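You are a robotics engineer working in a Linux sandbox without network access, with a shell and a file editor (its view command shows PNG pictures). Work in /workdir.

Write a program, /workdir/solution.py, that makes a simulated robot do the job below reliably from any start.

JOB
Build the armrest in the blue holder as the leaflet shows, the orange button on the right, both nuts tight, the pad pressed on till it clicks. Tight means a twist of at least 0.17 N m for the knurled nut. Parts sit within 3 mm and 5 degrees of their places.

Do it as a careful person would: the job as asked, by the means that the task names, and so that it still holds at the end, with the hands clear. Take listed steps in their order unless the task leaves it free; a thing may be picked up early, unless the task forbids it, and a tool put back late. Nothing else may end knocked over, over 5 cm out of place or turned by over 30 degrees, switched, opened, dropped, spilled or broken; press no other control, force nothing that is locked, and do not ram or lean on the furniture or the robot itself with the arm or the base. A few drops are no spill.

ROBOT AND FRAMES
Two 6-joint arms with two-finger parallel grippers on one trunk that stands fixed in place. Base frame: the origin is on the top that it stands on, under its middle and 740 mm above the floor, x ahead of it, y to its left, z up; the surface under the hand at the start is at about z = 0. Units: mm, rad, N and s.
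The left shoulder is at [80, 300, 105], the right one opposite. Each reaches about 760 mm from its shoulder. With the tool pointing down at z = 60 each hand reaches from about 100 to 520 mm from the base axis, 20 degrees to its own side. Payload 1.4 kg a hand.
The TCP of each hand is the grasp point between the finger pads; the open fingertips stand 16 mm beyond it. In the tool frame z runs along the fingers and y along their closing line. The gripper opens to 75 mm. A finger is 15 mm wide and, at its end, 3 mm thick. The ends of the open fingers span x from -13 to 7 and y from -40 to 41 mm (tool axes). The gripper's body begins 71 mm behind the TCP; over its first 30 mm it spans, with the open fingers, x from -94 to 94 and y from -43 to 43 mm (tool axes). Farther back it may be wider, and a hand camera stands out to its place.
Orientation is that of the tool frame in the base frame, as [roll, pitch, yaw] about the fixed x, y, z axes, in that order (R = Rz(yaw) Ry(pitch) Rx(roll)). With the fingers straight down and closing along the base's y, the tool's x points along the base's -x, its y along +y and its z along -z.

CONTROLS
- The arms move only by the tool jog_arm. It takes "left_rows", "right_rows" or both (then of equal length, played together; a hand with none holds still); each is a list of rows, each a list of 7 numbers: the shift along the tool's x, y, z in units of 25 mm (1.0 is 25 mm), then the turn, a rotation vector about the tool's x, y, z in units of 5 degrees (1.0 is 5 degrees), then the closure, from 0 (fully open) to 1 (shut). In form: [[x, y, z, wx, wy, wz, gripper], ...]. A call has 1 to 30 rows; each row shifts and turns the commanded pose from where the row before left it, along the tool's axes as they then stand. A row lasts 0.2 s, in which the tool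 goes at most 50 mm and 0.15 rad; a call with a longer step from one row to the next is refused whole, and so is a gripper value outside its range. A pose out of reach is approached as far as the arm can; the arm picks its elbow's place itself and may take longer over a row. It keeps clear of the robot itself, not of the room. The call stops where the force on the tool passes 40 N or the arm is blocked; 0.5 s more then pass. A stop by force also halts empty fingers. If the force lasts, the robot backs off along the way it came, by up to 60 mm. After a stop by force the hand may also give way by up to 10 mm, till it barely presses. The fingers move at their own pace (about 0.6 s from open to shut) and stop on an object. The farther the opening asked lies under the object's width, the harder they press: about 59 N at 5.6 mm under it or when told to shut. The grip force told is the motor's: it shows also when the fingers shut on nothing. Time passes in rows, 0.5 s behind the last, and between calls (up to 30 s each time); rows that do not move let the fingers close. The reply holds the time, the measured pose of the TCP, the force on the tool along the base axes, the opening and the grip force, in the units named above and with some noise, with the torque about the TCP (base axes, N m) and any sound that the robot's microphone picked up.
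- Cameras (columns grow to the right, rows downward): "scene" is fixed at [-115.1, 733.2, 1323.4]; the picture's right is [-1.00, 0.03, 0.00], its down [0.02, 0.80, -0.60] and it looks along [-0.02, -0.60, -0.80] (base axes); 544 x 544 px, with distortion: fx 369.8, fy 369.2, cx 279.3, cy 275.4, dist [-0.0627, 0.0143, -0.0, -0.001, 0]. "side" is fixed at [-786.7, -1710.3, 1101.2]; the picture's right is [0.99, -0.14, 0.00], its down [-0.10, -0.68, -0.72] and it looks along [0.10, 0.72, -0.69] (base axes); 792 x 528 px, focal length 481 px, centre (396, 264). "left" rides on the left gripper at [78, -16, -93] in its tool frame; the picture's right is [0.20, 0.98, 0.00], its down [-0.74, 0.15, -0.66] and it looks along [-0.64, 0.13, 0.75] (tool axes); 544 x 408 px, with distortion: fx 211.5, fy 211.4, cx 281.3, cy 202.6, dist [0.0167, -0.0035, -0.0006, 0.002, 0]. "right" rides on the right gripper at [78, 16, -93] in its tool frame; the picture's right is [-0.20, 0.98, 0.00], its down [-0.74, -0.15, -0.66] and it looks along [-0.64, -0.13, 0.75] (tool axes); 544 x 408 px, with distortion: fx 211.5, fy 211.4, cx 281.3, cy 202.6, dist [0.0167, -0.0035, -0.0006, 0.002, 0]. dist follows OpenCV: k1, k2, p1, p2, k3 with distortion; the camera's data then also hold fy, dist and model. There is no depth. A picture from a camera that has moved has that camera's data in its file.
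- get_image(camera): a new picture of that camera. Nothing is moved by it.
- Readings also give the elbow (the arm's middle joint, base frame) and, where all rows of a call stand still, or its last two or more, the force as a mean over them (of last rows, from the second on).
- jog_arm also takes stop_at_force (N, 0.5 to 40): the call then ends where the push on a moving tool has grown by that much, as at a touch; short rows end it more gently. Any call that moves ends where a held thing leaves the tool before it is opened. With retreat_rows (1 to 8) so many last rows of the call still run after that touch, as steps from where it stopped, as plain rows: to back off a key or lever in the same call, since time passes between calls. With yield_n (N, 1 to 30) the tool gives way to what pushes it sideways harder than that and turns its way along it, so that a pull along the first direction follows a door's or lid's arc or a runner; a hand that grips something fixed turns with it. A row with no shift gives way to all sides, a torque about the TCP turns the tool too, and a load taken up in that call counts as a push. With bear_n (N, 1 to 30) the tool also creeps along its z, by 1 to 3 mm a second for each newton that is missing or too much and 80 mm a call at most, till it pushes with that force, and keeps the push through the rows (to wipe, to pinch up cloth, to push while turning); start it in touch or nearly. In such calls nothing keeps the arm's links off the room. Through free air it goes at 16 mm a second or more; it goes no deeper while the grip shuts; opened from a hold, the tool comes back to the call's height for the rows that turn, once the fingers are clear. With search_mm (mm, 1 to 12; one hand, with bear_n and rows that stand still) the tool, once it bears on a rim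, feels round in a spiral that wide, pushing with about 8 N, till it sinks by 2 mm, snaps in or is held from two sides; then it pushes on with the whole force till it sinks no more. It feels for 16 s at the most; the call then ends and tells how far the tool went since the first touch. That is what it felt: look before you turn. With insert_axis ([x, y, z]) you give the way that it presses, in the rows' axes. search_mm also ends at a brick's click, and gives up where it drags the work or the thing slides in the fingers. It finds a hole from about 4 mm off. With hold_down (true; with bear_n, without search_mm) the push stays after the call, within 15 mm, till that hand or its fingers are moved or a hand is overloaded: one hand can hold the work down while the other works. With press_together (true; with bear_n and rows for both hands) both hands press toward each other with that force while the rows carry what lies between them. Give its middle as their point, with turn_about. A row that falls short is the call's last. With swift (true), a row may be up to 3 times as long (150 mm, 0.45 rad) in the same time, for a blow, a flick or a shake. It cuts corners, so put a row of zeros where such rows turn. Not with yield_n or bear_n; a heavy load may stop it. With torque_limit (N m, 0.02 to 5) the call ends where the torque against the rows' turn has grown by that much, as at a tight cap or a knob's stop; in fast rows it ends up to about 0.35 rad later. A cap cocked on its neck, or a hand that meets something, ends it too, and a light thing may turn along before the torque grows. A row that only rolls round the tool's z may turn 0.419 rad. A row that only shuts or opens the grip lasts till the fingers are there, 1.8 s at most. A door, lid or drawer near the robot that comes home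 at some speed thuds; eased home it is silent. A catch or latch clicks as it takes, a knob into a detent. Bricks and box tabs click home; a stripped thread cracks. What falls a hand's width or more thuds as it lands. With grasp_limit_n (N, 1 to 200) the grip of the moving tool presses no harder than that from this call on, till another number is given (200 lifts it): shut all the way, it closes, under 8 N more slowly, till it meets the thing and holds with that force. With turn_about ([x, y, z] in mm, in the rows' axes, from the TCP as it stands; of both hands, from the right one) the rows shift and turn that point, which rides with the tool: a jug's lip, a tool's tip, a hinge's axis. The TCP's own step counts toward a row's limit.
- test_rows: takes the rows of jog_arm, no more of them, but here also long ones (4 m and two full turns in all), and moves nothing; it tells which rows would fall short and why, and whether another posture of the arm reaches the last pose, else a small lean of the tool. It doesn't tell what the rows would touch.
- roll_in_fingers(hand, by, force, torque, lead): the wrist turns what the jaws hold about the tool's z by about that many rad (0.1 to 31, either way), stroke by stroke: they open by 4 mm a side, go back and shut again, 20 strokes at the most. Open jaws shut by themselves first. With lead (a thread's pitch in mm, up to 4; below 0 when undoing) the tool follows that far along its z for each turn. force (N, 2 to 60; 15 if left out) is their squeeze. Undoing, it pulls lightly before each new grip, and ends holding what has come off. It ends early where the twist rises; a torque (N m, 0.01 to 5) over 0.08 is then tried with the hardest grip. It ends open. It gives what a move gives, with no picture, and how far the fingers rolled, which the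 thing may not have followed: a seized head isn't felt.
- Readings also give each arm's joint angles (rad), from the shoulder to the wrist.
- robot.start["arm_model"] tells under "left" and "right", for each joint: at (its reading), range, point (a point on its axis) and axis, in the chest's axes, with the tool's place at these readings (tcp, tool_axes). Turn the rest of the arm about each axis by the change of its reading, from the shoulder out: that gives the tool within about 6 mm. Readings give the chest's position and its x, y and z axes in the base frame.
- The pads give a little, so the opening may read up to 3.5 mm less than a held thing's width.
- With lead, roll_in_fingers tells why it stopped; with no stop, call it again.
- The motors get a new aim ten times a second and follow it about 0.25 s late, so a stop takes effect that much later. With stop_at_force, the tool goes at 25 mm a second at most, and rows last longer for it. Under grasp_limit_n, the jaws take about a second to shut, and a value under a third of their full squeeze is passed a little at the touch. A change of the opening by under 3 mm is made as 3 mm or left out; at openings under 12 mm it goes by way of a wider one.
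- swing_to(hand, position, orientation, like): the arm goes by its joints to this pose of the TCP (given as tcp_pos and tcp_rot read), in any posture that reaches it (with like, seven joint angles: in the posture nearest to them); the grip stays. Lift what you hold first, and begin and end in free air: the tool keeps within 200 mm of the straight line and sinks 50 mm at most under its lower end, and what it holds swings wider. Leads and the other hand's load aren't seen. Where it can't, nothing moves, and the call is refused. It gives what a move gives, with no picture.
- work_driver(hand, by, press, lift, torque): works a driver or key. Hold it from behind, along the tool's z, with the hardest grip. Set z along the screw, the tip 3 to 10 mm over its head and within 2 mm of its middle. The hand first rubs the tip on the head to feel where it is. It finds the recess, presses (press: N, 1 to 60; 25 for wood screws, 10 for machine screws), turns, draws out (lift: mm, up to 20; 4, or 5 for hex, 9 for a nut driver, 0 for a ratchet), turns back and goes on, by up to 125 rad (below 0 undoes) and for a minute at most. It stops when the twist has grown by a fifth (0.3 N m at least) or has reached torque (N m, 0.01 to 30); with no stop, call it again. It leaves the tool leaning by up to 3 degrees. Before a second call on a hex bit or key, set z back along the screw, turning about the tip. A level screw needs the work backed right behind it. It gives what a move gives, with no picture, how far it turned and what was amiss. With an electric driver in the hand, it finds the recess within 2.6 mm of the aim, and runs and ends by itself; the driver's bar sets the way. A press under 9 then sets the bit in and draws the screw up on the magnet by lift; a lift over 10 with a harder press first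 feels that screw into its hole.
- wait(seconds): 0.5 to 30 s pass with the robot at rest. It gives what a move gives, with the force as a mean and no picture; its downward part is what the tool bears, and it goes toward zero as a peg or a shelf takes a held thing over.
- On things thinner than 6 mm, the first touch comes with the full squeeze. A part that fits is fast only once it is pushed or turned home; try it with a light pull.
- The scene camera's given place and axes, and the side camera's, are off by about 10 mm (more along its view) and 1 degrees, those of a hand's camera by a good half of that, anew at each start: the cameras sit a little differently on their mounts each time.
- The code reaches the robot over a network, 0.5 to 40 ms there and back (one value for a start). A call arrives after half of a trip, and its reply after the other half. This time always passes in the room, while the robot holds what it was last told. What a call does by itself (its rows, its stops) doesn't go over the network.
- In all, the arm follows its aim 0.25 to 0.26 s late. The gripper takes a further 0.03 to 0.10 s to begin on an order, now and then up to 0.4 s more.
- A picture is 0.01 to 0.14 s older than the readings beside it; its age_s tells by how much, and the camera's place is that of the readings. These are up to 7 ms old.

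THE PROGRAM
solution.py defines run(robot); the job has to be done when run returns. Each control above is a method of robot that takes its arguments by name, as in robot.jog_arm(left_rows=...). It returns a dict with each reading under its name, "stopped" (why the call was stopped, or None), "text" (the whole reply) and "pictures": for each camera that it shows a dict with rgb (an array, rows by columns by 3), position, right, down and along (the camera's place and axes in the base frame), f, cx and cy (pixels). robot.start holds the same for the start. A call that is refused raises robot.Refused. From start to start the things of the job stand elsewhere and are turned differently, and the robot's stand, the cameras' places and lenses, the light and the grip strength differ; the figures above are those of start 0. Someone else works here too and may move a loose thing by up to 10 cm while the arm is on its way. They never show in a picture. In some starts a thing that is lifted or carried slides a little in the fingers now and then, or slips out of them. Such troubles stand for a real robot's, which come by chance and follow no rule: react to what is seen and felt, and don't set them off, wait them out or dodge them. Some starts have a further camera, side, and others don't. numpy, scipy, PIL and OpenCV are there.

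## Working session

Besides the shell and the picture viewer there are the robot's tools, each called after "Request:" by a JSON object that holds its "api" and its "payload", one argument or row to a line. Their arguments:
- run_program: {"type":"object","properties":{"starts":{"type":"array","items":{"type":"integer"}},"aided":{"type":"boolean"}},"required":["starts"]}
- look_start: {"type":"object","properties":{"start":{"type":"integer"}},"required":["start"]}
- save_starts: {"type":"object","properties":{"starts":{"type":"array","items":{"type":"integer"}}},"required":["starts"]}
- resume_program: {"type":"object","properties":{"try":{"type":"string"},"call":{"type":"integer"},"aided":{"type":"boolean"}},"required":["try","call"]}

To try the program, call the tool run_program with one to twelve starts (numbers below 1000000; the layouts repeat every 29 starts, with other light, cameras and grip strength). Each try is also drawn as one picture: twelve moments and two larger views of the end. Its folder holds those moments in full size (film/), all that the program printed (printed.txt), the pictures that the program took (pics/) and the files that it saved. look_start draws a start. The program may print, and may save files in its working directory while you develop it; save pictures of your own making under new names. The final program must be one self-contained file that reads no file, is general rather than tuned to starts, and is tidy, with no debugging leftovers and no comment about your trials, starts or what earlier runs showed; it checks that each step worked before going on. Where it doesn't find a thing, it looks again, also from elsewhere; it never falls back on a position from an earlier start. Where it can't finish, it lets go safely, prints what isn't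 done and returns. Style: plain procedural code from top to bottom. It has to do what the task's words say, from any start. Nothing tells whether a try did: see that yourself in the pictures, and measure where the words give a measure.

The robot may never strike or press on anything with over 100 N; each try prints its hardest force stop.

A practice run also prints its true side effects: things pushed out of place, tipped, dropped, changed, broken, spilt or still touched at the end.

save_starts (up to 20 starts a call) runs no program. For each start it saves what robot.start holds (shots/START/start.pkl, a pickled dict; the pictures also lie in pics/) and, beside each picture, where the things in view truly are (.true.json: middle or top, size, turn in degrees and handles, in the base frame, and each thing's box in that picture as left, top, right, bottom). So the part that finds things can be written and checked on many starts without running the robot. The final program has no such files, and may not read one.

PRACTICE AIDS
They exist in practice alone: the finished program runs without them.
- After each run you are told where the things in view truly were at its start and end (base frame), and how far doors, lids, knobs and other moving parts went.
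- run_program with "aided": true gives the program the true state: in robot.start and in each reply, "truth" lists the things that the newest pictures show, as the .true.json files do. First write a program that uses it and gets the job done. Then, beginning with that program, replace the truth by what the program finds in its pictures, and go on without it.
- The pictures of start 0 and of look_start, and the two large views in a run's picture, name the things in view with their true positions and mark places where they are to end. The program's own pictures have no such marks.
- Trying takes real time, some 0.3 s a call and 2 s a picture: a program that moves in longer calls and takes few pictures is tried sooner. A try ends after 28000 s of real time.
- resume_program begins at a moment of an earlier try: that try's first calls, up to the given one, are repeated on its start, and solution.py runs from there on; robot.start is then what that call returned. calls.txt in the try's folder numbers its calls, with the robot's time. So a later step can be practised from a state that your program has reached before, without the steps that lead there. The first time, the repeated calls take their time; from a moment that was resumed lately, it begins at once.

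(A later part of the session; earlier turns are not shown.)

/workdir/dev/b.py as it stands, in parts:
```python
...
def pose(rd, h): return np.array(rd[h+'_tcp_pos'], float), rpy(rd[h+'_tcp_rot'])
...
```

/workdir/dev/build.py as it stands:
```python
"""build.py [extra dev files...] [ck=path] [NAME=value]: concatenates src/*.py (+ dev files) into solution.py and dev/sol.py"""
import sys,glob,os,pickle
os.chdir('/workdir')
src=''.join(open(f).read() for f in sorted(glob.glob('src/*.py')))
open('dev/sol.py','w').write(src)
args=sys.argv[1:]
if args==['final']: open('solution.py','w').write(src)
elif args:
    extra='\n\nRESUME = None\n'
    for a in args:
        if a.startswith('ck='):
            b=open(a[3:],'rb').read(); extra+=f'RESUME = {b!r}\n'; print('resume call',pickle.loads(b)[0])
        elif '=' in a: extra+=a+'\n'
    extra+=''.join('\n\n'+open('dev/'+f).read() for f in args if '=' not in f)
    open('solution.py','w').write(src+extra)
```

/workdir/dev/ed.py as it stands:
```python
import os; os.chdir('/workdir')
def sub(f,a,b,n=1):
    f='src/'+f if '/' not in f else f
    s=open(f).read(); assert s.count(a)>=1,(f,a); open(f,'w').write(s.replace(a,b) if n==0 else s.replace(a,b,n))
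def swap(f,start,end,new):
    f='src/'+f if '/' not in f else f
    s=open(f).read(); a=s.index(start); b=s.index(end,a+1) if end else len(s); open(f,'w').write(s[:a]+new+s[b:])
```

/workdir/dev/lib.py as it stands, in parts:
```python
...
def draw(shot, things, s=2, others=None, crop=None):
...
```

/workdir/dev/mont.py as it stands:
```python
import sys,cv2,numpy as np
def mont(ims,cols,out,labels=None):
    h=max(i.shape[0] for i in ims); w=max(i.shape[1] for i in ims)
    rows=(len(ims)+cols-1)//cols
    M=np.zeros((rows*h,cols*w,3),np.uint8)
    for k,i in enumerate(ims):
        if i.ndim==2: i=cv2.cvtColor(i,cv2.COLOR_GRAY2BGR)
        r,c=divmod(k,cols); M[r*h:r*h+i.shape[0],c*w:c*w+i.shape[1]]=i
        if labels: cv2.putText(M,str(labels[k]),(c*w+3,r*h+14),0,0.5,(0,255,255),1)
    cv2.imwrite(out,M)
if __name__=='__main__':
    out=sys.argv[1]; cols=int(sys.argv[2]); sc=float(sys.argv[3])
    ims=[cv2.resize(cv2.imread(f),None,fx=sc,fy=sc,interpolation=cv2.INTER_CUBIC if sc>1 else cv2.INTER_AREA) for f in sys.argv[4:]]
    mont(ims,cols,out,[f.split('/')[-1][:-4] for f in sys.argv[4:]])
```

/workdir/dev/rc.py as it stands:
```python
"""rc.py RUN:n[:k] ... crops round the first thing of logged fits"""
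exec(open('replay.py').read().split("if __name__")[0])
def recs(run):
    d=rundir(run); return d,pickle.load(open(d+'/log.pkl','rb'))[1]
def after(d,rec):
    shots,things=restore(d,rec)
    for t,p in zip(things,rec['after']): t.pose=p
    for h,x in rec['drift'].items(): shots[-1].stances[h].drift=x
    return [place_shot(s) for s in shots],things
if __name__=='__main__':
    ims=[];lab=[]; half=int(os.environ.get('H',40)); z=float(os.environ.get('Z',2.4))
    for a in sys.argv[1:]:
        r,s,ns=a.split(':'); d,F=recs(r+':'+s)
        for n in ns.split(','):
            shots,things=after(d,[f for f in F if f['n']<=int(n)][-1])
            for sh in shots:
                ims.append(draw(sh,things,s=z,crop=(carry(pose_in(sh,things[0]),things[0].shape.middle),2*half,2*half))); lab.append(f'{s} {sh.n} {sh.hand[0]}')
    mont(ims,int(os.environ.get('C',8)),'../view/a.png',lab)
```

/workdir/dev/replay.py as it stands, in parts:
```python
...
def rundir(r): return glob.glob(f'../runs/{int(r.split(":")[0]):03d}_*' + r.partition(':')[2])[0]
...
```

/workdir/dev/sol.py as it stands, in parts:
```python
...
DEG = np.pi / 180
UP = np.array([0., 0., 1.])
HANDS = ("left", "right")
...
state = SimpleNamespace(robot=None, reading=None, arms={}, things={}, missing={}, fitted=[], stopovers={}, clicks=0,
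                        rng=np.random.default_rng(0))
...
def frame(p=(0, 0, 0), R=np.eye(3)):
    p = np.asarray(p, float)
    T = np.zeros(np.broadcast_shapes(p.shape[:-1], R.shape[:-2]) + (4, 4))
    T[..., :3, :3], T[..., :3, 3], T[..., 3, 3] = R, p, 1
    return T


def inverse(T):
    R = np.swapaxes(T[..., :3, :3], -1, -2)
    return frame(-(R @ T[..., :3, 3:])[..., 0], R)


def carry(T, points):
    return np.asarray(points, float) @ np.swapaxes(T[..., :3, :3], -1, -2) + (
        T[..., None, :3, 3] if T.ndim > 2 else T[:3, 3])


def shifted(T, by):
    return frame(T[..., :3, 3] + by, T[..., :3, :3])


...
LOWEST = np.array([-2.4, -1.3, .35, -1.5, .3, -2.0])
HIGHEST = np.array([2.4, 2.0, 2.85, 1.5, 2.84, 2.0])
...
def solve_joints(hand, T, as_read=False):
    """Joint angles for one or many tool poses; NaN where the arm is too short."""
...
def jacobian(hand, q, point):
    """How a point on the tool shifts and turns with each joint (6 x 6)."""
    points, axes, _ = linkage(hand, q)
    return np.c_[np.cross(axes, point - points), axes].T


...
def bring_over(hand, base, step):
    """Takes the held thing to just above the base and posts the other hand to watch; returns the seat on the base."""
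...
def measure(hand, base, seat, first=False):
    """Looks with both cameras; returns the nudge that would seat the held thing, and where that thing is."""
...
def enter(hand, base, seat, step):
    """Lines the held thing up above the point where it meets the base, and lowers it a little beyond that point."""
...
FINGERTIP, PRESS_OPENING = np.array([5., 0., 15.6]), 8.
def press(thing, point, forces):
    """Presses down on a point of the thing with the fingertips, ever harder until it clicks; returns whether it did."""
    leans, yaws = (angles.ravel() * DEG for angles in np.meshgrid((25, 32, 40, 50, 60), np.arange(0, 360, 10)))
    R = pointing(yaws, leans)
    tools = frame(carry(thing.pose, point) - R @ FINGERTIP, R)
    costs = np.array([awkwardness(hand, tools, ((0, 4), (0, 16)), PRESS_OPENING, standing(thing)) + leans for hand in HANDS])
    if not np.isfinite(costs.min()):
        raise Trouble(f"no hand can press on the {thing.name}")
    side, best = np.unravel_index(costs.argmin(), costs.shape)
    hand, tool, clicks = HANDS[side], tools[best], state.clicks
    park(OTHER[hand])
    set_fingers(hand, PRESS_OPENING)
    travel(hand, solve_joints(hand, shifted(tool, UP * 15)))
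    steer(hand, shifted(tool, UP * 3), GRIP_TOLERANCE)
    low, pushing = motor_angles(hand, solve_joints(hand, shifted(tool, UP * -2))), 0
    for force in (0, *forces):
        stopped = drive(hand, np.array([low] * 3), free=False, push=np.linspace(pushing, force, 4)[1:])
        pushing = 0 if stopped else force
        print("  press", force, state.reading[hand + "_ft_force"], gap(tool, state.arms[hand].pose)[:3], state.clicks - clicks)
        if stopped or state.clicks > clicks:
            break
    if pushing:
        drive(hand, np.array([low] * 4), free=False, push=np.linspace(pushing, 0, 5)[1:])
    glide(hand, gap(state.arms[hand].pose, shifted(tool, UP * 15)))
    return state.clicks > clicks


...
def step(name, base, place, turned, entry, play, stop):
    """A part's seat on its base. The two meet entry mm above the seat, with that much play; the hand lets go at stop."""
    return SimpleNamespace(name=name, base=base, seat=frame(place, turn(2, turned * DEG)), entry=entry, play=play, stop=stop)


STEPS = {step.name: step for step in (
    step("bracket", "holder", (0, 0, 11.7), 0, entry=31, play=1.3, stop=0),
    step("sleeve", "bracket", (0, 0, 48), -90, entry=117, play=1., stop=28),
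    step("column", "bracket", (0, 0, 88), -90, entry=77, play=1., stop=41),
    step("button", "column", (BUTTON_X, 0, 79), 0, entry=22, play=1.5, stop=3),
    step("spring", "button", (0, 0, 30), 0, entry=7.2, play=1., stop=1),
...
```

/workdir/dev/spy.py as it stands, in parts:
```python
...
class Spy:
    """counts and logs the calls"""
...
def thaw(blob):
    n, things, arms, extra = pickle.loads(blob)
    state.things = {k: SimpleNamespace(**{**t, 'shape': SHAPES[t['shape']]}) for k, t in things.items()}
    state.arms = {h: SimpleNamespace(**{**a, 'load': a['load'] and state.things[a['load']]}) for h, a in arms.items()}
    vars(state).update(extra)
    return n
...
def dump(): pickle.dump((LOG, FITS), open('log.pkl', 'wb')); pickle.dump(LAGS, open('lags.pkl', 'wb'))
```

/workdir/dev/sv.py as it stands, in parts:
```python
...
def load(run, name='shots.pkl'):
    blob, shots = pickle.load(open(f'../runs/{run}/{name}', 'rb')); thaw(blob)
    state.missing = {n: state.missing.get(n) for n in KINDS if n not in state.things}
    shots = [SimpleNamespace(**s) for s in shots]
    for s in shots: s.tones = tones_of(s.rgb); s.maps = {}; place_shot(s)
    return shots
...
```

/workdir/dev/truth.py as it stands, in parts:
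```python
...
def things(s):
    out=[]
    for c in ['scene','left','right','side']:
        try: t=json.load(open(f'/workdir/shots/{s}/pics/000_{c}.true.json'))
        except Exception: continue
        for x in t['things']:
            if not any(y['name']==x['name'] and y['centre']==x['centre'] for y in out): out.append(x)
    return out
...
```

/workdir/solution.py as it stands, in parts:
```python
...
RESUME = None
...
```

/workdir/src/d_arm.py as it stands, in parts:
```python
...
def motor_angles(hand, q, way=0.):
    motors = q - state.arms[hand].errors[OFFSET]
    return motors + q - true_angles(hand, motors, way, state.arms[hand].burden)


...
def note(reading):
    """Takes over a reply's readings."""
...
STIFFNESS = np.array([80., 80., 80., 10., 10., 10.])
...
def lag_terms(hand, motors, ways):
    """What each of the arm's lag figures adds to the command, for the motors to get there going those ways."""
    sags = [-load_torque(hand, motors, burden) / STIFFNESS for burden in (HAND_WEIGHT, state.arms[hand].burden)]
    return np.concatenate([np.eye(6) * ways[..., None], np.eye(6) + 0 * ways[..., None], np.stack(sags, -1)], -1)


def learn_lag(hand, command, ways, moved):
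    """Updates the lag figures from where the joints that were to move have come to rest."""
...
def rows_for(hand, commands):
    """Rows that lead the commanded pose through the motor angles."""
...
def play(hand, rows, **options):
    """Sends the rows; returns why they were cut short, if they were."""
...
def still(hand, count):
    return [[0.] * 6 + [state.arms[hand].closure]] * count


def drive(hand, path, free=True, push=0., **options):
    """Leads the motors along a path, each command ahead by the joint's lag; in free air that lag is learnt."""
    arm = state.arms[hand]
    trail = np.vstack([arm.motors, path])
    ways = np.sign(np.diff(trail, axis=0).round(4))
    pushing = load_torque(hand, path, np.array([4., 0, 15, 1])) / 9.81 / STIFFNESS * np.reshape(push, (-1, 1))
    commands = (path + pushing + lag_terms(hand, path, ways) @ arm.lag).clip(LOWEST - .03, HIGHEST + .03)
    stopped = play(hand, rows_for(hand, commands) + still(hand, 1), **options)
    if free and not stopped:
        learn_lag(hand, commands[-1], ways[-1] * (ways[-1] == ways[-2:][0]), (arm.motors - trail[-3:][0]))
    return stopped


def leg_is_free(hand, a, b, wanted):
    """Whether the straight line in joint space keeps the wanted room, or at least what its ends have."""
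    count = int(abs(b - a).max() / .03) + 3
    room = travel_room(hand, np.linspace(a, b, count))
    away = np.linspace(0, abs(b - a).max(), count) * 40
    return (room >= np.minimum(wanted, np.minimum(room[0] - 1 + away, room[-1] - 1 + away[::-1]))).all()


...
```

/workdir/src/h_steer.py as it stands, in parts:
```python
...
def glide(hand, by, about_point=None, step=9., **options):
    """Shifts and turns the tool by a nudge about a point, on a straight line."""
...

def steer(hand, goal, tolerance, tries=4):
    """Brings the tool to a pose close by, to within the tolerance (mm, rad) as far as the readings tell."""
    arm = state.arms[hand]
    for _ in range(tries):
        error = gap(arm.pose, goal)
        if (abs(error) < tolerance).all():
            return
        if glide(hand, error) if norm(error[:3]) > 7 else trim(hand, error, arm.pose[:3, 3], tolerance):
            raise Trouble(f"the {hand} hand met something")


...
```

```bash
cd /workdir/dev; export OPENBLAS_NUM_THREADS=1; cat > mv.py <<'E'
"""mv.py RUN a b: commanded and reached motor changes"""
exec(open('replay.py').read().split("if __name__")[0])
np.set_printoptions(precision=1,suppress=True,linewidth=200)
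def motors_and_commands(d):
    L,F=pickle.load(open(d+'/log.pkl','rb')); thaw(F[0]['state']); out=[]
    st=[json.load(open(f)) for f in []]
    C={h:None for h in HANDS}; ref=pickle.loads(F[0]['state'])
    for h in HANDS: C[h]=state.arms[h].command
    for x in L:
        if x['n']<=F[0]['n'] or x['name']=='get_image': continue
        r=x['r']
        for h in HANDS:
            if x['name']=='swing_to' and x['kw']['hand']==h: C[h]=frame(x['kw']['position'],Rotation.from_euler('xyz',x['kw']['orientation']).as_matrix())
            rows=x['kw'].get(h+'_rows')
            if not rows: continue
            for w in rows: C[h]=C[h]@frame(np.array(w[:3])*25,Rotation.from_rotvec(np.array(w[3:6])*5*DEG).as_matrix())
            T=frame(r[h+'_tcp_pos'],Rotation.from_euler('xyz',r[h+'_tcp_rot']).as_matrix())
            out.append(SimpleNamespace(n=x['n'],h=h,rows=len(rows),c=solve_joints(h,C[h],True),m=solve_joints(h,T,True),T=T,F=np.array(r[h+'_ft_force']),w=r[h+'_width']))
    return out
if __name__=='__main__':
    last={}
    for x in motors_and_commands(rundir(sys.argv[1])):
        p=last.get(x.h); last[x.h]=x
        if p and int(sys.argv[2])<=x.n<=int(sys.argv[3]): print(x.n,x.h[0],x.rows,'dc',((x.c-p.c)*1e3).round().astype(int),'dm',((x.m-p.m)*1e3).round().astype(int),'c-m',((x.c-x.m)*1e3).round().astype(int),'dp',(x.T-p.T)[:3,3],'F',x.F)
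E
python mv.py 32:121 97 172
```

```text
97 l 4 dc [  22  -12   81 -114   47   13] dm [ 11 -12  81 -77   2  -1] c-m [  2 -37  -2 -78 -36 -25] dp [ -0.5  -2.7 -17.4] F [ 6.1  2.  -1.5]
101 l 2 dc [ -6  19  36 -25   3 -20] dm [  1  -1  37 -30   3 -13] c-m [ -4 -16  -4 -73 -36 -32] dp [ 0.3  0.3 -9.9] F [ 2.1  0.1 -1.5]
104 l 2 dc [ -1   1  39 -34  -2 -11] dm [ -2   0  32 -39  -5  -5] c-m [ -3 -15   4 -68 -32 -37] dp [ 2.4 -0.8 -7.1] F [3.5 1.8 2.3]
107 l 2 dc [  6  16 -76  60  -6  43] dm [  3   7 -19  31   0   5] c-m [ -1  -6 -53 -39 -39   1] dp [-2.9  0.   2.3] F [ -5.7   0.6 -10.7]
110 l 2 dc [ -3 -47  28 -15  11 -14] dm [ -2 -12   2   0   1  -1] c-m [ -1 -41 -27 -54 -28 -12] dp [-0.8  1.   2.4] F [ 2.8 -0.3 -5.7]
113 l 2 dc [ -3   0   4  -2  -5 -27] dm [-3 -7  1 -2  0 -4] c-m [ -1 -34 -24 -55 -33 -35] dp [0.3 0.8 1.7] F [ 3.6 -1.3 -5. ]
116 l 2 dc [ -4  18  58 -51  -3  -9] dm [  1   1  24 -23  -1 -13] c-m [ -6 -17  10 -83 -36 -31] dp [ 0.8 -0.5 -6.4] F [2.9 1.4 4.4]
119 l 2 dc [ 17 -20  -4   0  13  46] dm [ 3 -3  3 -8  1 16] c-m [  7 -34   3 -75 -24  -1] dp [-0.6 -0.9  0.2] F [ 5.6  2.2 -2.8]
122 l 2 dc [ -4   1 -72  64 -13   7] dm [ -1   2 -29  38  -2   3] c-m [  4 -35 -39 -50 -35   3] dp [-2.3  0.8  6.5] F [ -0.8   1.2 -10.4]
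125 l 2 dc [ -9  18  15  -5   2 -57] dm [ -2  -1   2   0   1 -18] c-m [ -3 -16 -25 -55 -34 -37] dp [ 0.9  0.7 -0.5] F [-1.7  0.2 -7.1]
128 l 2 dc [ -1   1  60 -59   0  21] dm [  0   0  24 -24   0   3] c-m [ -4 -15  11 -90 -34 -19] dp [ 0.4 -0.2 -5.9] F [3.1 1.7 3.8]
131 l 2 dc [ 11 -21  -1  -3   5  32] dm [  2  -5   8 -19   0  15] c-m [  5 -31   1 -74 -29  -2] dp [ 0.7 -1.  -0.1] F [6.5 2.  0.5]
134 l 2 dc [ -2  31 -69  62  -7   7] dm [  1   1 -15  31  -1   7] c-m [  2  -1 -53 -43 -36  -1] dp [-3.8  0.9  2.6] F [ -5.    0.8 -12. ]
136 l 3 dc [ -9   4 -33  52 -42 -29] dm [ -3   8 -40  50  -1  -6] c-m [ -4  -4 -46 -41 -77 -24] dp [-1.4  1.3  7.8] F [ -5.7  -0.3 -10.7]
137 r 24 dc [-1993   -59 -1502  1899   -43  -519] dm [-1972   -69 -1467  1832   -59  -485] c-m [-10   3  -7  16  11 -17] dp [  12.9 -532.2  266.5] F [ 1.9  3.2 -4.1]
138 l 2 dc [  -5   18 -106   71   48   31] dm [   0   14 -105   54    4   20] c-m [ -9   0 -47 -25 -33 -13] dp [ 6.  -2.  25.2] F [ -4.5   1.1 -10.2]
140 l 4 dc [  19  -45  124 -116   12  -22] dm [  8  -7  83 -69  10  -2] c-m [  1 -38  -6 -72 -31 -33] dp [ -0.4  -0.7 -20.6] F [ 5.6  1.7 -2. ]
141 r 22 dc [ 1743   290  1186 -1447  -523   108] dm [ 1731   279  1169 -1403  -488    81] c-m [  2  14  10 -28 -24  11] dp [  14.1  534.6 -301.7] F [ 1.  -0.7  3.1]
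144 l 2 dc [ -8  21  38 -41 -25   9] dm [ -3   1  46 -45   0  -3] c-m [ -4 -18 -14 -68 -57 -21] dp [  1.7   0.2 -12. ] F [ 3.3  0.6 -1.5]
147 l 2 dc [ -1   1  37 -35 -29   4] dm [  1   1  27 -49 -21   1] c-m [ -6 -18  -4 -55 -65 -18] dp [ 2.7 -4.1 -3.6] F [4.  0.5 1.9]
150 l 2 dc [  9 -16 -69  49  29  17] dm [  3  -3 -20  30  -1  11] c-m [ -1 -31 -53 -35 -35 -13] dp [-3.6  0.1  5.4] F [ -0.3   0.4 -10.8]
153 l 2 dc [ -8 -15  25  17  19 -38] dm [ -3  -7   1  18  12 -15] c-m [ -5 -38 -29 -36 -28 -36] dp [-1.8  3.4 -0.7] F [ 2.   0.1 -6.3]
156 l 2 dc [-21  21   4 -21 -61  -7] dm [-15   2  -2   3  -6  -8] c-m [-11 -20 -23 -59 -83 -35] dp [2.7 2.7 0.5] F [ 0.3 -1.  -5.7]
159 l 2 dc [ 21   4  50 -47  23  14] dm [  5   1  24 -36  -7  -1] c-m [  5 -17   2 -70 -53 -20] dp [ 1.  -2.9 -5.1] F [3.8 2.6 0.7]
162 l 2 dc [ -2  16 -74  62  18  19] dm [  3   3 -13  18   1  12] c-m [  0  -4 -58 -26 -35 -13] dp [-1.9 -0.3  2.3] F [ -5.5   0.6 -11.2]
165 l 2 dc [ -7 -47  30 -25   9  11] dm [-5 -7 -1  3  2  3] c-m [ -3 -43 -28 -54 -28  -5] dp [-0.1  1.6  1.6] F [ 2.2  1.1 -6.4]
168 l 2 dc [ -5   2   1   1  -6 -42] dm [-2 -6 -1  1  0 -7] c-m [ -5 -35 -26 -54 -34 -40] dp [0.3 0.7 1.9] F [ 3.9 -1.2 -5.3]
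171 l 2 dc [ -1  18  56 -53 -26  -4] dm [  0   2  27 -32  -7 -12] c-m [ -6 -19   3 -75 -53 -32] dp [ 1.4 -1.4 -6.2] F [4.4 0.1 0.7]
```

```bash
cd /workdir/dev; export OPENBLAS_NUM_THREADS=1; for r in ../runs/03[12]_start*; do echo -n "${r##*/}: "; grep "guide bracket" $r/log.txt | sed 's/[][]/ /g' | awk '{if ($5>-31.5) printf "(%s %s %s y%s) ", $3,$4,$5,$8}' | cut -c1-330; echo; done; H=70 Z=3 C=3 python rc.py 32:121:118,130 32:139:183 >/dev/null; python - <<'E'
exec(open('rc.py').read().split("if __name__=='__main__':\n    ims")[0])
ims=[]
for run,n in (('32:121',130),('32:121',178),('32:139',204)):
    d,F=recs(run); shots,things=after(d,[f for f in F if f['n']<=n and len(f['things'])==2][-1]); sh=shots[1]
    c=carry(things[1].pose,(15,0,42)); print(sh.pose[:3,3]-c)
    ims+= [draw(sh,t,s=4,crop=(c,130,100)) for t in ([],things)]
mont(ims,2,'../view/a.png',list(range(6)))
E
```

```text
031_start116: (-1.2 0.3 -25.8 y-0.5) (-1.2 0.6 -14.2 y-0.4) (-0.4 0.4 -0.3 y0.2) 

031_start117: (-0.1 0.2 -19.1 y-0.2) (-0.5 -0.6 -1.1 y0.) 

031_start120: 
031_start122: (-0.7 2. -29.7 y-0.1) (-2. 0.8 -27.8 y-0.1) (-2.9 0.1 -19.5 y-0.7) (-4.2 0.7 -12.7 y0.2) (-1.5 0.1 -25.5 y-0.1) (-1.1 -0.3 -15.8 y-0.4) (0.5 0.1 -0.2 y-0.) 

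031_start127: (-1. 0.3 -31.2 y0.2) (-0.1 -0.2 -20.5 y0.1) (1.2 -0.1 -4.5 y-0.1) (0.3 -1.6 -0.5 y-0.1) 

031_start129: (-0.8 -1.2 -27. y0.3) (-1.6 -1. -14.2 y0.2) (-0.3 -1.3 -0.5 y-0.2) 

032_start118: 
032_start121: (-3.4 2.2 -28.5 y-0.2) (2.5 1.4 -30.4 y0.2) (-1.2 1.2 -28.8 y0.2) (-0.3 1.9 -29.2 y0.2) (1.2 -0.3 -29.1 y0.2) (0.3 2. -29.3 y-0.1) (-4.8 5.7 -28.4 y0.1) (-3.5 1.8 -28.7 y0.) (1.5 1.8 -30.5 y0.) (-3.6 1.4 -28.1 y-0.) (-5.3 2.9 -29.1 y-0.1) (-1.8 0.8 -29.3 y-0.4) (-1.1 1.5 -29.5 y-0.) (-2.2 0.8 -29.4 y-0.3) (-1.2 -1.2 -24.8 y-0.1)

032_start123: (-1.8 -4.3 -29.8 y-0.3) (2.4 -0.2 -29.7 y-0.3) (0.8 0.2 -29.5 y0.1) (-2.9 -3. -30.1 y-0.1) (-1.4 -1.6 -29.2 y0.1) (0.5 0.5 -31.4 y-0.2) (-1.7 -1.9 -29.6 y-0.1) (-2.8 0.6 -30.8 y-0.) (-1.6 -2.4 -30. y0.1) (-0.7 -0.6 -29.3 y0.1) (0.9 0.6 -27.3 y-0.1) (-0.7 -0.1 -18.3 y-0.1) (0.4 -0.4 -6.6 y0.1) (0.6 -0.4 -0.4 y0.2) 

032_start125: (0.2 -0.2 -24.1 y-0.) (-1.8 0. -12.9 y0.) (-0.4 0.3 -0.5 y0.3) 

032_start139: (4. 1.3 -24.2 y-0.3) (4.9 3.1 -29.1 y-0.2) (0.2 0.2 -28.7 y-0.3) (-0.4 0.1 -28.4 y0.1) (-0.9 0. -28. y-0.3) (-0.4 -0.3 -28.6 y-0.5) (1.1 2.2 -29. y-0.4) (0.2 0.4 -28.1 y-0.) (0.5 0.1 -28. y0.2) (-0.4 0.5 -27.7 y-0.8) (0.1 0.1 -28.1 y-0.9) (-1. -1.1 -28.6 y-0.6) (1. 1.4 -27.7 y-0.3) (-0.2 1.4 -27.4 y-0.4) (1.4 0.2 -28.7 y-0.6) (1

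032_start140: (0.2 1. -24.8 y-0.3) (-0.6 -0.2 -13.8 y-0.3) (-0.4 -0.2 0.1 y0.) 

[-157.53 -119.25   45.6 ]
[-100.8  -159.     38.23]
[-151.85   93.04   59.04]
```

View /workdir/view/a.png

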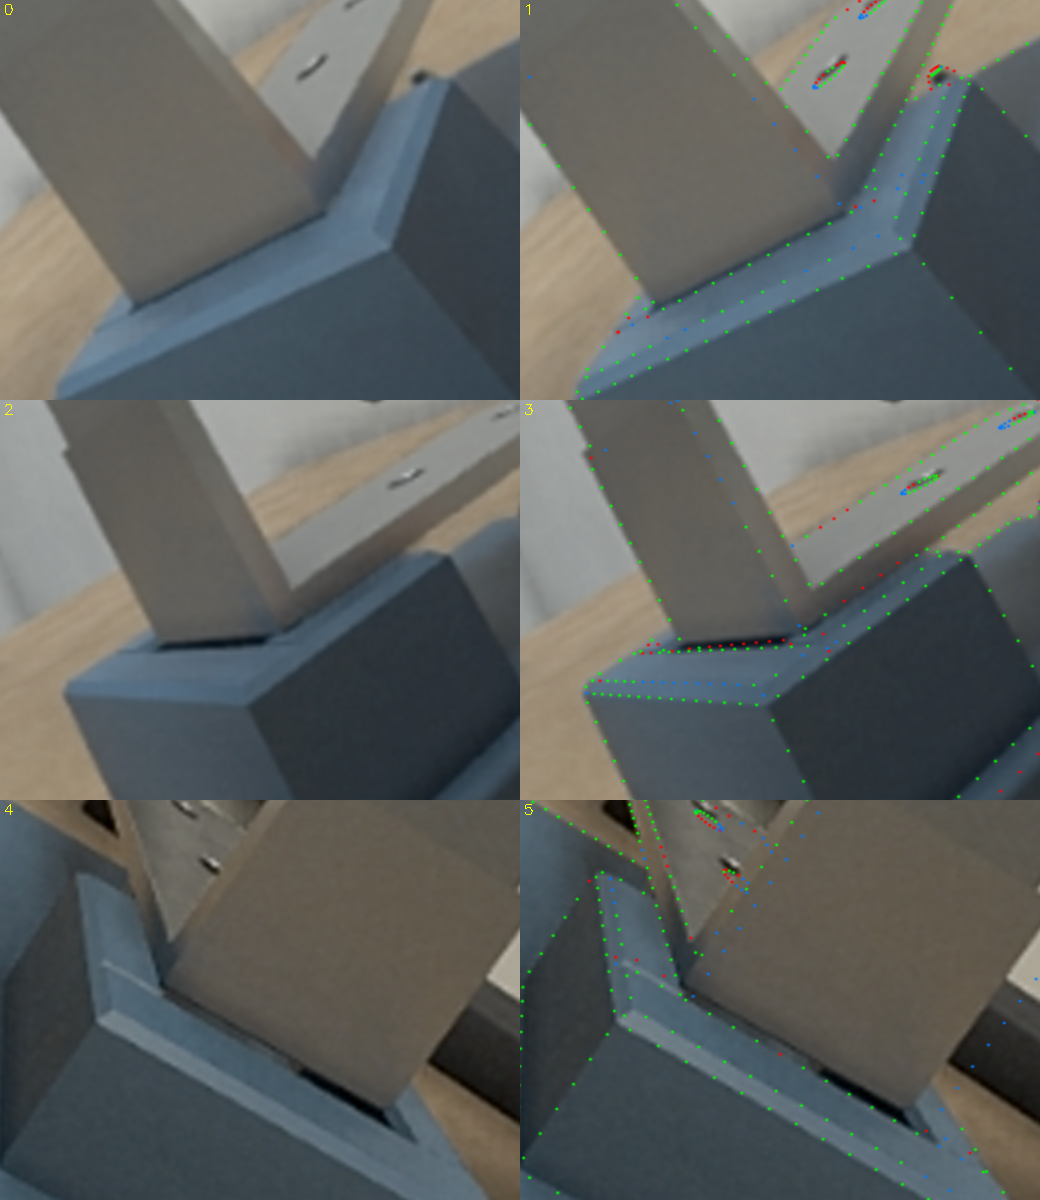

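```bash
cd /workdir; f=runs/032_start125/log.txt; sed -n '/checkpoint bracket call/,/checkpoint sleeve_held/p' $f | cut -c1-170; sed -n '/checkpoint column_held/,/checkpoint column call/p' $f | sed 's/  guide column//' | cut -c1-110 | head -50; sed -n '/checkpoint cover_held/,/checkpoint cover call/p' $f | sed 's/  guide cover//' | cut -c1-110 | head -40
```

```text
== checkpoint bracket call 141 t 259.6 cpu 91
  inspect sleeve left 3 [451.04 190.07  20.08] 0 False 0.85
move sleeve left 6.4 24.0 None [ 0.5   0.   -0.87]
  pick sleeve [  0.03 373.36] [ 0.32 -0.14  0.02  0.    0.01  0.19] 150
Trying again: the sleeve is not where it was.
  sleeve     100 
Trying again: the sleeve is not where it was.
  sleeve     105  | [535 144  20] y59 t0 c0.51 s0.73 m0.37
  inspect sleeve left 3 [535.13 143.7   19.81] 0 False 0.87
move sleeve left 4.0 54.0 None [-0.71  0.   -0.71]
  pick sleeve [  0.72 381.34] [-0.58 -1.28  0.02 -0.   -0.06 -0.2 ] 187
  pick sleeve [  0.76 407.31] [-0.28 -0.41 -0.01 -0.08  0.02 -0.15] 189
  width 53.5 [-0.44 -1.28 -1.11 -0.01  0.01 -0.01]
  in hand 0.9 [-0.09 -0.26 -0.2   0.11  0.2  -0.33] 195
== checkpoint sleeve_held call 195 t 375.0 cpu 110
== checkpoint column_held call 267 t 499.2 cpu 137
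  in hand 0.77 [ 1.    0.08 -0.91  0.29  0.09  0.16] 269
 [ -2.7  -2.9 -91.3  -0.4   0.2   0. ] [[0.74, 0.4], [0.0, 0.81]] 275
 [  0.1   1.2 -80.4   1.3  -0.8   0. ] [[0.74, 0.39], [0.0, 0.82]] 278
 [  0.6   1.  -80.2   1.2  -0.7  -0.1] [[0.73, 0.42], [0.0, 0.83]] 281
  in hand 0.74 [ 1.28 -0.03 -0.95  0.01  0.68 -0.06] 284
 [ -1.4  -1.  -76.    0.6   0.1  -0.5] [[0.75, 0.49], [0.0, 0.79]] 284
 [ -1.4  -2.3 -81.3  -0.2   0.2  -0.6] [[0.76, 0.46], [0.0, 0.84]] 287
 [ -0.6  -4.2 -82.2  -1.2   0.1  -0.5] [[0.75, 0.86], [0.0, 0.84]] 290
 [ -0.9  -0.6 -80.1  -0.7   0.2  -0.3] [[0.72, 0.89], [0.0, 0.84]] 293
 [  0.4   0.2 -78.1  -0.5  -0.1  -0.4] [[0.74, 0.88], [0.0, 0.81]] 296
 [  1.4   0.5 -74.8  -0.2  -0.5  -0.2] [[0.72, 0.87], [0.0, 0.8]] 299
 [  1.5   0.5 -74.7  -0.2  -0.4  -0.4] [[0.72, 0.88], [0.0, 0.8]] 302
 [ -0.8   0.5 -81.5  -0.4  -0.1  -0.2] [[0.72, 0.88], [0.0, 0.85]] 305
 [ -0.6  -0.6 -85.3  -0.7  -0.1  -0.1] [[0.72, 0.89], [0.0, 0.85]] 308
 [  0.4   0.  -76.    1.   -1.3  -0.3] [[0.72, 0.87], [0.0, 0.81]] 311
 [  0.5  -0.1 -76.    0.7  -1.   -0.7] [[0.69, 0.87], [0.0, 0.79]] 314
 [  0.5   0.5 -75.7  -0.1  -0.1   0. ] [[0.69, 0.88], [0.0, 0.81]] 317
Trying again: the column does not go onto the bracket.
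  in hand 0.76 [ 2.21  0.24 -0.96  0.05  0.75  0.2 ] 319
  in hand 0.76 [ 0.07  0.02 -0.01 -0.02  0.02  0.01] 322
 [ -2.   -0.4 -85.1   0.4  -0.3   1.3] [[0.74, 0.3], [0.0, 0.76]] 326
 [ -4.5  -2.2 -84.4   0.1  -0.1   0.1] [[0.74, 0.52], [0.0, 0.77]] 329
 [ -2.5  -6.  -85.6  -1.1  -0.4  -0.4] [[0.71, 0.77], [0.0, 0.76]] 332
 [ -0.5  -0.  -81.7   0.   -0.9  -0.1] [[0.72, 0.87], [0.0, 0.77]] 335
  in hand 0.69 [-0.37 -0.39  0.3   0.37  1.01 -0.4 ] 338
 [ -2.    0.6 -74.3   1.   -0.3   0.1] [[0.74, 0.76], [0.0, 0.74]] 338
 [ -2.4   0.8 -74.6  -1.2   1.2   0.1] [[0.73, 0.87], [0.0, 0.75]] 341
 [ -3.    1.9 -81.1  -1.3   1.3   0. ] [[0.74, 0.87], [0.0, 0.77]] 344
 [ -1.7  -0.3 -76.4  -0.9   0.3  -0.1] [[0.74, 0.86], [0.0, 0.74]] 347
 [ -0.9  -0.6 -76.5  -1.    0.1   0.1] [[0.75, 0.88], [0.0, 0.74]] 350
 [ -1.3  -0.6 -76.1  -0.7  -0.1   0.1] [[0.75, 0.87], [0.0, 0.77]] 353
 [ -0.6  -0.9 -76.3  -0.7  -0.2  -0. ] [[0.75, 0.85], [0.0, 0.77]] 356
 [ -0.8   0.2 -81.   -0.8  -0.1   0.2] [[0.77, 0.88], [0.0, 0.78]] 359
 [  0.2   0.7 -81.9  -0.8  -0.2  -0.1] [[0.76, 0.87], [0.0, 0.79]] 362
  in hand 0.69 [ 0.52 -0.04 -1.44  0.2  -0.1  -0.07] 365
 [ -1.1  -0.5 -75.6  -0.6  -0.2   0. ] [[0.7, 0.86], [0.0, 0.76]] 365
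 [ -1.8   0.  -75.5  -0.1   0.2   0.2] [[0.7, 0.87], [0.0, 0.75]] 368
Trying again: the column does not go onto the bracket.
  in hand 0.73 [ 0.36 -0.01 -0.44  0.05  0.24 -0.07] 370
  in hand 0.71 [-0.41  0.08  0.75 -0.36  0.03 -0.1 ] 373
 [  0.9  -0.4 -87.5   0.5   0.1  -0.5] [[0.7, 0.85], [0.0, 0.82]] 378
 [  0.4  -0.4 -85.4   0.9   0.3  -0.4] [[0.71, 0.85], [0.0, 0.84]] 381
 [  0.2  -1.1 -83.    1.2  -0.   -0.2] [[0.71, 0.84], [0.0, 0.84]] 384
  in hand 0.69 [ 0.66 -0.06  0.   -0.52  1.65 -0.31] 387
 [  0.5   0.6 -75.    2.4  -0.1  -1.1] [[0.7, 0.75], [0.0, 0.8]] 387
 [ -1.    1.  -75.6  -0.6   0.7   0.3] [[0.67, 0.86], [0.0, 0.81]] 390
 [ -0.4   2.  -78.2  -0.7   0.8   0.3] [[0.67, 0.85], [0.0, 0.82]] 393
 [ -0.6  -0.6 -79.5  -1.    0.8  -0.2] [[0.67, 0.87], [0.0, 0.83]] 396
 [ -0.6   0.3 -75.1  -1.    0.3  -0.5] [[0.68, 0.86], [0.0, 0.82]] 399
== checkpoint cover_held call 587 t 826.0 cpu 178
  in hand 0.74 [ 0.08  0.2  -0.01 -0.06  0.05 -0.14] 589
 [ -0.3  -2.6 -49.6  -0.2  -0.3  -0. ] [[0.7, 0.89], [0.65, 0.86]] 594
 [ -1.7  -1.  -45.8   1.2   0.1   0.1] [[0.71, 0.64], [0.68, 0.83]] 597
 [ -0.3  -1.1 -34.4   1.6  -0.3  -0.2] [[0.69, 0.81], [0.7, 0.84]] 600
 [ -1.5  -0.9 -35.5   1.6   0.1  -0.2] [[0.69, 0.82], [0.82, 0.83]] 603
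 [ -1.3  -1.5 -37.5   1.3   0.1   0.1] [[0.7, 0.82], [0.79, 0.84]] 606
 [ -1.2  -1.6 -39.1   1.2   0.3  -0. ] [[0.68, 0.8], [0.84, 0.83]] 609
 [ -0.5  -0.9 -45.7   0.8   0.5  -0.1] [[0.71, 0.71], [0.72, 0.84]] 612
 [  0.2   0.4 -43.9   1.4   0.3  -0. ] [[0.68, 0.74], [0.72, 0.82]] 615
 [  0.2   0.3 -43.3   1.4   0.1  -0. ] [[0.7, 0.75], [0.74, 0.83]] 618
 [ -1.6  -2.2 -39.5   1.2   0.2   0.2] [[0.71, 0.82], [0.78, 0.83]] 621
 [ -2.1  -2.8 -39.3   1.    0.4   0.1] [[0.7, 0.85], [0.8, 0.83]] 624
 [ -1.7  -2.3 -37.3   1.2   0.3   0.1] [[0.68, 0.86], [0.81, 0.81]] 627
Trying again: the cover cannot be lined up.
  in hand 0.73 [-0.   -0.16  0.08 -0.31  0.05  0.48] 629
  in hand 0.73 [-0.02  0.04 -0.02  0.02 -0.03 -0.04] 632
 [ -0.6  -1.6 -45.3   0.1   0.6  -0.7] [[0.68, 0.87], [0.74, 0.88]] 636
 [  0.1  -0.9 -44.7   0.4   0.2  -0.5] [[0.68, 0.88], [0.73, 0.88]] 639
 [  0.3  -0.4 -44.5   0.4   0.3  -0.1] [[0.67, 0.92], [0.75, 0.89]] 642
 [  0.2  -0.5 -44.5   0.3   0.3  -0.1] [[0.67, 0.93], [0.76, 0.89]] 645
 [  0.2  -0.5 -44.6   0.3   0.3  -0.2] [[0.67, 0.93], [0.78, 0.89]] 648
 [  0.1  -0.5 -44.6   0.3   0.4  -0.2] [[0.67, 0.93], [0.77, 0.89]] 651
 [  0.   -0.5 -44.5   0.3   0.4  -0.1] [[0.67, 0.93], [0.78, 0.89]] 654
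 [  0.3  -0.6 -44.5   0.4   0.4  -0.2] [[0.67, 0.91], [0.79, 0.89]] 657
 [ -1.7   0.4 -44.    0.7   0.4   0.7] [[0.68, 0.94], [0.79, 0.88]] 660
 [  0.2  -0.7 -44.4   0.3   0.2  -0.1] [[0.67, 0.92], [0.78, 0.89]] 663
 [ -0.4  -0.4 -44.2   0.5   0.4  -0. ] [[0.66, 0.92], [0.79, 0.89]] 666
 [ -0.5  -0.4 -44.2   0.5   0.4  -0. ] [[0.65, 0.92], [0.78, 0.89]] 669
Trying again: the cover cannot be lined up.
  in hand 0.72 [ 0.03 -0.22  0.14 -0.3   0.1   0.54] 671
  in hand 0.74 [-0.04 -0.07  0.02  0.03 -0.01  0.04] 674
 [  0.9  -0.1 -45.2   0.5  -0.7   0. ] [[0.67, 0.86], [0.76, 0.9]] 679
 [  0.2  -0.6 -45.1   0.5  -0.5  -0.4] [[0.68, 0.8], [0.7, 0.9]] 682
 [ -0.2  -1.2 -45.4   0.2  -0.1  -0.5] [[0.65, 0.9], [0.72, 0.9]] 685
 [  0.4  -1.  -40.5   0.8  -0.6  -0.7] [[0.66, 0.85], [0.74, 0.9]] 688
 [ -2.2  -2.  -26.3   1.8  -1.3   0.1] [[0.68, 0.95], [0.65, 0.9]] 691
 [ -1.3   0.3 -26.1   0.1  -0.4   0.2] [[0.69, 0.95], [0.51, 0.89]] 694
 [ -1.8   1.  -12.1   0.2  -0.1   0. ] [[0.71, 0.95], [0.7, 0.91]] 697
 [-0.7 -0.7  1.  -0.1 -0.2  0.3] [[0.7, 0.92], [0.6, 0.82]] 700
```

```bash
cd /workdir/dev; cat > /tmp/e.py <<'E'
from ed import *
swap('d_arm.py','def drive(','def leg_is_free','''def drive(hand, path, free=True, forces=np.zeros(3), at=np.zeros(3), **options):
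    """Leads the motors along a path, each command ahead by the joint's lag; in free air that lag is learnt.

    With forces, one for each pose on the path, the arm also pushes that way at that point.
    """
    arm = state.arms[hand]
    trail = np.vstack([arm.motors, path])
    ways = np.sign(np.diff(trail, axis=0).round(4))
    pushing = forces @ jacobian(hand, arm.q, at)[:3] / 1000 / STIFFNESS
    commands = (path + pushing + lag_terms(hand, path, ways) @ arm.lag).clip(LOWEST - .03, HIGHEST + .03)
    stopped = play(hand, rows_for(hand, commands) + still(hand, 1), **options)
    if free and not stopped:
        learn_lag(hand, commands[-1], ways[-1] * (ways[-1] == ways[-2:][0]), (arm.motors - trail[-3:][0]))
    return stopped


''')
sub('j_nuts.py','''    low, pushing = motor_angles(hand, solve_joints(hand, shifted(tool, UP * -2))), 0
''','''    low, tip, pushing = motor_angles(hand, solve_joints(hand, shifted(tool, UP * -2))), carry(tool, FINGERTIP), 0
''')
sub('j_nuts.py','push=np.linspace(pushing, force, 4)[1:])','forces=np.linspace(-UP * pushing, -UP * force, 4)[1:], at=tip)')
sub('j_nuts.py','push=np.linspace(pushing, 0, 5)[1:])','forces=np.linspace(-UP * pushing, 0, 5)[1:], at=tip)')
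sub('h_steer.py','''def steer(''','''def coax(hand, point, force, shake):
    """Bears down at a point of the held thing while a sideways force, growing to shake, circles round."""
    arm, share = state.arms[hand], np.linspace(0, 1, 18 if shake else 4)[1:]
    q = solve_joints(hand, shifted(arm.pose, -UP * 3 * share[:, None]))
    sideways = shake * share * (share < 1) * np.exp(5j * np.pi * share)
    forces = np.c_[sideways.real, sideways.imag, -force * np.minimum(np.arange(1, len(share) + 1) / 3, 1)]
    return drive(hand, motor_angles(hand, q, arm.way), free=False, forces=forces, at=point)


def steer(''')
E
cp /tmp/e.py e.py; python e.py
cat > x_coax.py <<'E'
def run(robot):
    state.robot = Spy(robot); state.robot.n = thaw(RESUME); note(robot.start)
    hand = [h for h in HANDS if state.arms[h].load][0]; arm = state.arms[hand]; step = STEPS[arm.load.name]; base = state.things[step.base]
    import builtins, io, contextlib
    def m():
        with contextlib.redirect_stdout(io.StringIO()): return measure(hand, base, seat)
    try:
        seat = bring_over(hand, base, step)
        for dx, dy in OFFS:
            with contextlib.redirect_stdout(io.StringIO()):
                try: enter(hand, base, inverse(base.pose) @ shifted(base.pose @ seat, (dx, dy, 0)), SimpleNamespace(**{**vars(step), 'play': 1.3}))
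                except Trouble as t: continue
            e, p = m(); txt = f'{dx, dy}: {e[:3].round(1)}'
            for force, shake in STAGES:
                if -e[2] < step.entry - 4: break
                coax(hand, p + UP * CONTACT, force, shake); e, p = m(); txt += f' > {e[:3].round(1)}{(e[3:5] / DEG).round(1)}'
            print(txt, state.robot.n)
            glide(hand, np.r_[e[:2] * .5, step.entry + 8 + e[2], e[3:]], p, free=False)
    except Exception: traceback.print_exc(file=__import__('sys').stdout)
    dump()
E
cd ..; python dev/build.py lib.py spy.py x_coax.py ck=runs/032_start121/ck_bracket_held.pkl 'OFFS=[(0,0),(2,2),(2,-2),(-2,0),(0,2),(0,-2),(3,0),(2,3.5),(2,-3.5)]' 'STAGES=[(4,0),(4,1.5),(4,2.5),(4,3.5)]' CONTACT=0
```

```text
resume call 251
Traceback (most recent call last):
  File "/workdir/dev/e.py", line 19, in <module>
    sub('j_nuts.py','''    low, pushing = motor_angles(hand, solve_joints(hand, shifted(tool, UP * -2))), 0
    ~~~^^^^^^^^^^^^^^^^^^^^^^^^^^^^^^^^^^^^^^^^^^^^^^^^^^^^^^^^^^^^^^^^^^^^^^^^^^^^^^^^^^^^^^^^^^^^^^^^^^^^
    ''','''    low, tip, pushing = motor_angles(hand, solve_joints(hand, shifted(tool, UP * -2))), carry(tool, FINGERTIP), 0
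    ^^^^^^^^^^^^^^^^^^^^^^^^^^^^^^^^^^^^^^^^^^^^^^^^^^^^^^^^^^^^^^^^^^^^^^^^^^^^^^^^^^^^^^^^^^^^^^^^^^^^^^^^^^^^^^^^^^^^^^^^
    ''')
    ^^^^
  File "/workdir/dev/ed.py", line 4, in sub
    s=open(f).read(); assert s.count(a)>=1,(f,a); open(f,'w').write(s.replace(a,b) if n==0 else s.replace(a,b,n))
                             ^^^^^^^^^^^^^
AssertionError: ('src/j_nuts.py', '    low, pushing = motor_angles(hand, solve_joints(hand, shifted(tool, UP * -2))), 0\n')
```

Request:
{"api": "resume_program", "payload": {
  "try": "032_start121",
  "call": 93
}}

```text
start 121: the program ran to its end; ended at 196 s after 2 calls; force stops 0; side effects: ar bracket is still touched; picture: runs/033_start121/film.png
truly, at the start (base frame, mm): arm bracket middle [511.0, 195.0, 83.0], turned 37.0 degrees; guide sleeve middle [167.0, 369.0, 20.0], turned 74.0 degrees; arm column middle [221.0, 478.0, 80.0], turned -171.0 degrees; height button middle [344.0, 0.0, 19.0], turned -101.0 degrees; head cover middle [330.0, -146.0, 13.0], turned -89.0 degrees; knurled nut middle [63.0, -97.0, 6.0], turned -57.0 degrees; arm pad middle [433.0, -129.0, 16.0], turned -79.0 degrees; column stand middle [246.0, 423.0, 16.0], turned -95.0 degrees; leaflet middle [605.0, -180.0, 133.0], turned -90.0 degrees; fittings board middle [256.0, -130.0, 6.0], turned -90.0 degrees
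truly, at the end (base frame, mm): arm bracket middle [513.0, 204.0, 106.0], turned 46.0 degrees; guide sleeve middle [167.0, 369.0, 20.0], turned 74.0 degrees; arm column middle [221.0, 478.0, 80.0], turned -171.0 degrees; height button middle [344.0, 0.0, 19.0], turned -101.0 degrees; head cover middle [330.0, -146.0, 13.0], turned -89.0 degrees; knurled nut middle [63.0, -97.0, 6.0], turned -57.0 degrees; arm pad middle [433.0, -129.0, 16.0], turned -79.0 degrees; leaflet middle [605.0, -180.0, 133.0], turned -90.0 degrees; column stand middle [246.0, 423.0, 16.0], turned -95.0 degrees
   SHORT 252 out of reach, approached as far as the arm can: row 3 (row 3: joint 4 at its end (1 is at the shoulder); short by 13.0 mm and 0.14 rad)
Traceback (most recent call last):
  File "solution.py", line 2202, in run
    seat = bring_over(hand, base, step)
  File "solution.py", line 1730, in bring_over
    low = hover(hand, shifted(base.pose @ step.seat, UP * step.stop), step.entry + 7 - step.stop, (25, 15, 5, 0))
  File "solution.py", line 1680, in hover
    travel(hand, q[joint_margin(hand, q) > .02][0])
    ~~~~~~^^^^^^^^^^^^^^^^^^^^^^^^^^^^^^^^^^^^^^^^^
  File "solution.py", line 617, in travel
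    raise Trouble(f"the {hand} arm was stopped on its way")
<run_path>.Trouble: the left arm was stopped on its way
```

```bash
cd /workdir/dev; grep -l "def press(" ../src/*; sed -i "s/j_nuts.py/k_job.py/" e.py; python e.py && cd .. && python dev/build.py lib.py spy.py x_coax.py ck=runs/032_start121/ck_bracket_held.pkl 'OFFS=[(0,0),(2,2),(2,-2),(-2,0),(0,2),(0,-2),(3,0),(2,3.5),(2,-3.5)]' 'STAGES=[(4,0),(4,1.5),(4,2.5),(4,3.5)]' CONTACT=0; grep -c "def drive" src/d_arm.py
```

```text
../src/k_job.py
resume call 251
1
```

Request:
{"api": "resume_program", "payload": {
  "try": "032_start121",
  "call": 251
}}

```text
start 121: the program ran to its end; ended at 385 s after 116 calls; force stops 0; side effects: ar bracket is still touched; picture: runs/034_start121/film.png
truly, at the start (base frame, mm): arm bracket middle [511.0, 195.0, 83.0], turned 37.0 degrees; guide sleeve middle [167.0, 369.0, 20.0], turned 74.0 degrees; arm column middle [221.0, 478.0, 80.0], turned -171.0 degrees; height button middle [344.0, 0.0, 19.0], turned -101.0 degrees; head cover middle [330.0, -146.0, 13.0], turned -89.0 degrees; knurled nut middle [63.0, -97.0, 6.0], turned -57.0 degrees; arm pad middle [433.0, -129.0, 16.0], turned -79.0 degrees; column stand middle [246.0, 423.0, 16.0], turned -95.0 degrees; leaflet middle [605.0, -180.0, 133.0], turned -90.0 degrees; fittings board middle [256.0, -130.0, 6.0], turned -90.0 degrees
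truly, at the end (base frame, mm): arm bracket middle [333.0, 94.0, 125.0], turned -91.0 degrees; guide sleeve middle [167.0, 369.0, 20.0], turned 74.0 degrees; arm column middle [221.0, 478.0, 80.0], turned -171.0 degrees; height button middle [344.0, 0.0, 19.0], turned -101.0 degrees; head cover middle [330.0, -146.0, 13.0], turned -89.0 degrees; knurled nut middle [162.0, -109.0, 6.0], turned 157.0 degrees; knurled nut middle [63.0, -97.0, 6.0], turned -57.0 degrees; arm pad middle [433.0, -129.0, 16.0], turned -79.0 degrees; fittings board middle [256.0, -130.0, 6.0], turned -90.0 degrees; column stand middle [246.0, 423.0, 16.0], turned -95.0 degrees; leaflet middle [605.0, -180.0, 133.0], turned -90.0 degrees
  in hand 0.7 [ 2.74 -0.07  5.66  0.11  1.01  0.01] 253
  in hand 0.72 [-0.09 -0.03  0.11 -0.11 -0.19 -0.11] 255
(0, 0): [ -3.8  -4.1 -23.9] 265
(2, 2): [ -1.9  -1.7 -23.7] 280
(2, -2): [ -5.6   0.8 -26.5] 301
(-2, 0): [ -0.5  -3.3 -25.3] 313
(0, 2): [  2.4  -0.9 -27.7] > [  3.   -0.1 -28.1][ 0.4 -0.4] > [  3.5   0.3 -28.6][ 0.6 -0. ] > [  2.4  -2.6 -26.7][0.7 0.5] 337
Traceback (most recent call last):
  File "solution.py", line 2219, in run
    coax(hand, p + UP * CONTACT, force, shake); e, p = m(); txt += f' > {e[:3].round(1)}{(e[3:5] / DEG).round(1)}'
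                                                       ~^^
  File "solution.py", line 2209, in m
    with contextlib.redirect_stdout(io.StringIO()): return measure(hand, base, seat)
                                                           ~~~~~~~^^^^^^^^^^^^^^^^^^
  File "solution.py", line 1761, in measure
    raise Trouble(f"the {thing.name} has slid in the fingers")
<run_path>.Trouble: the bracket has slid in the fingers
```

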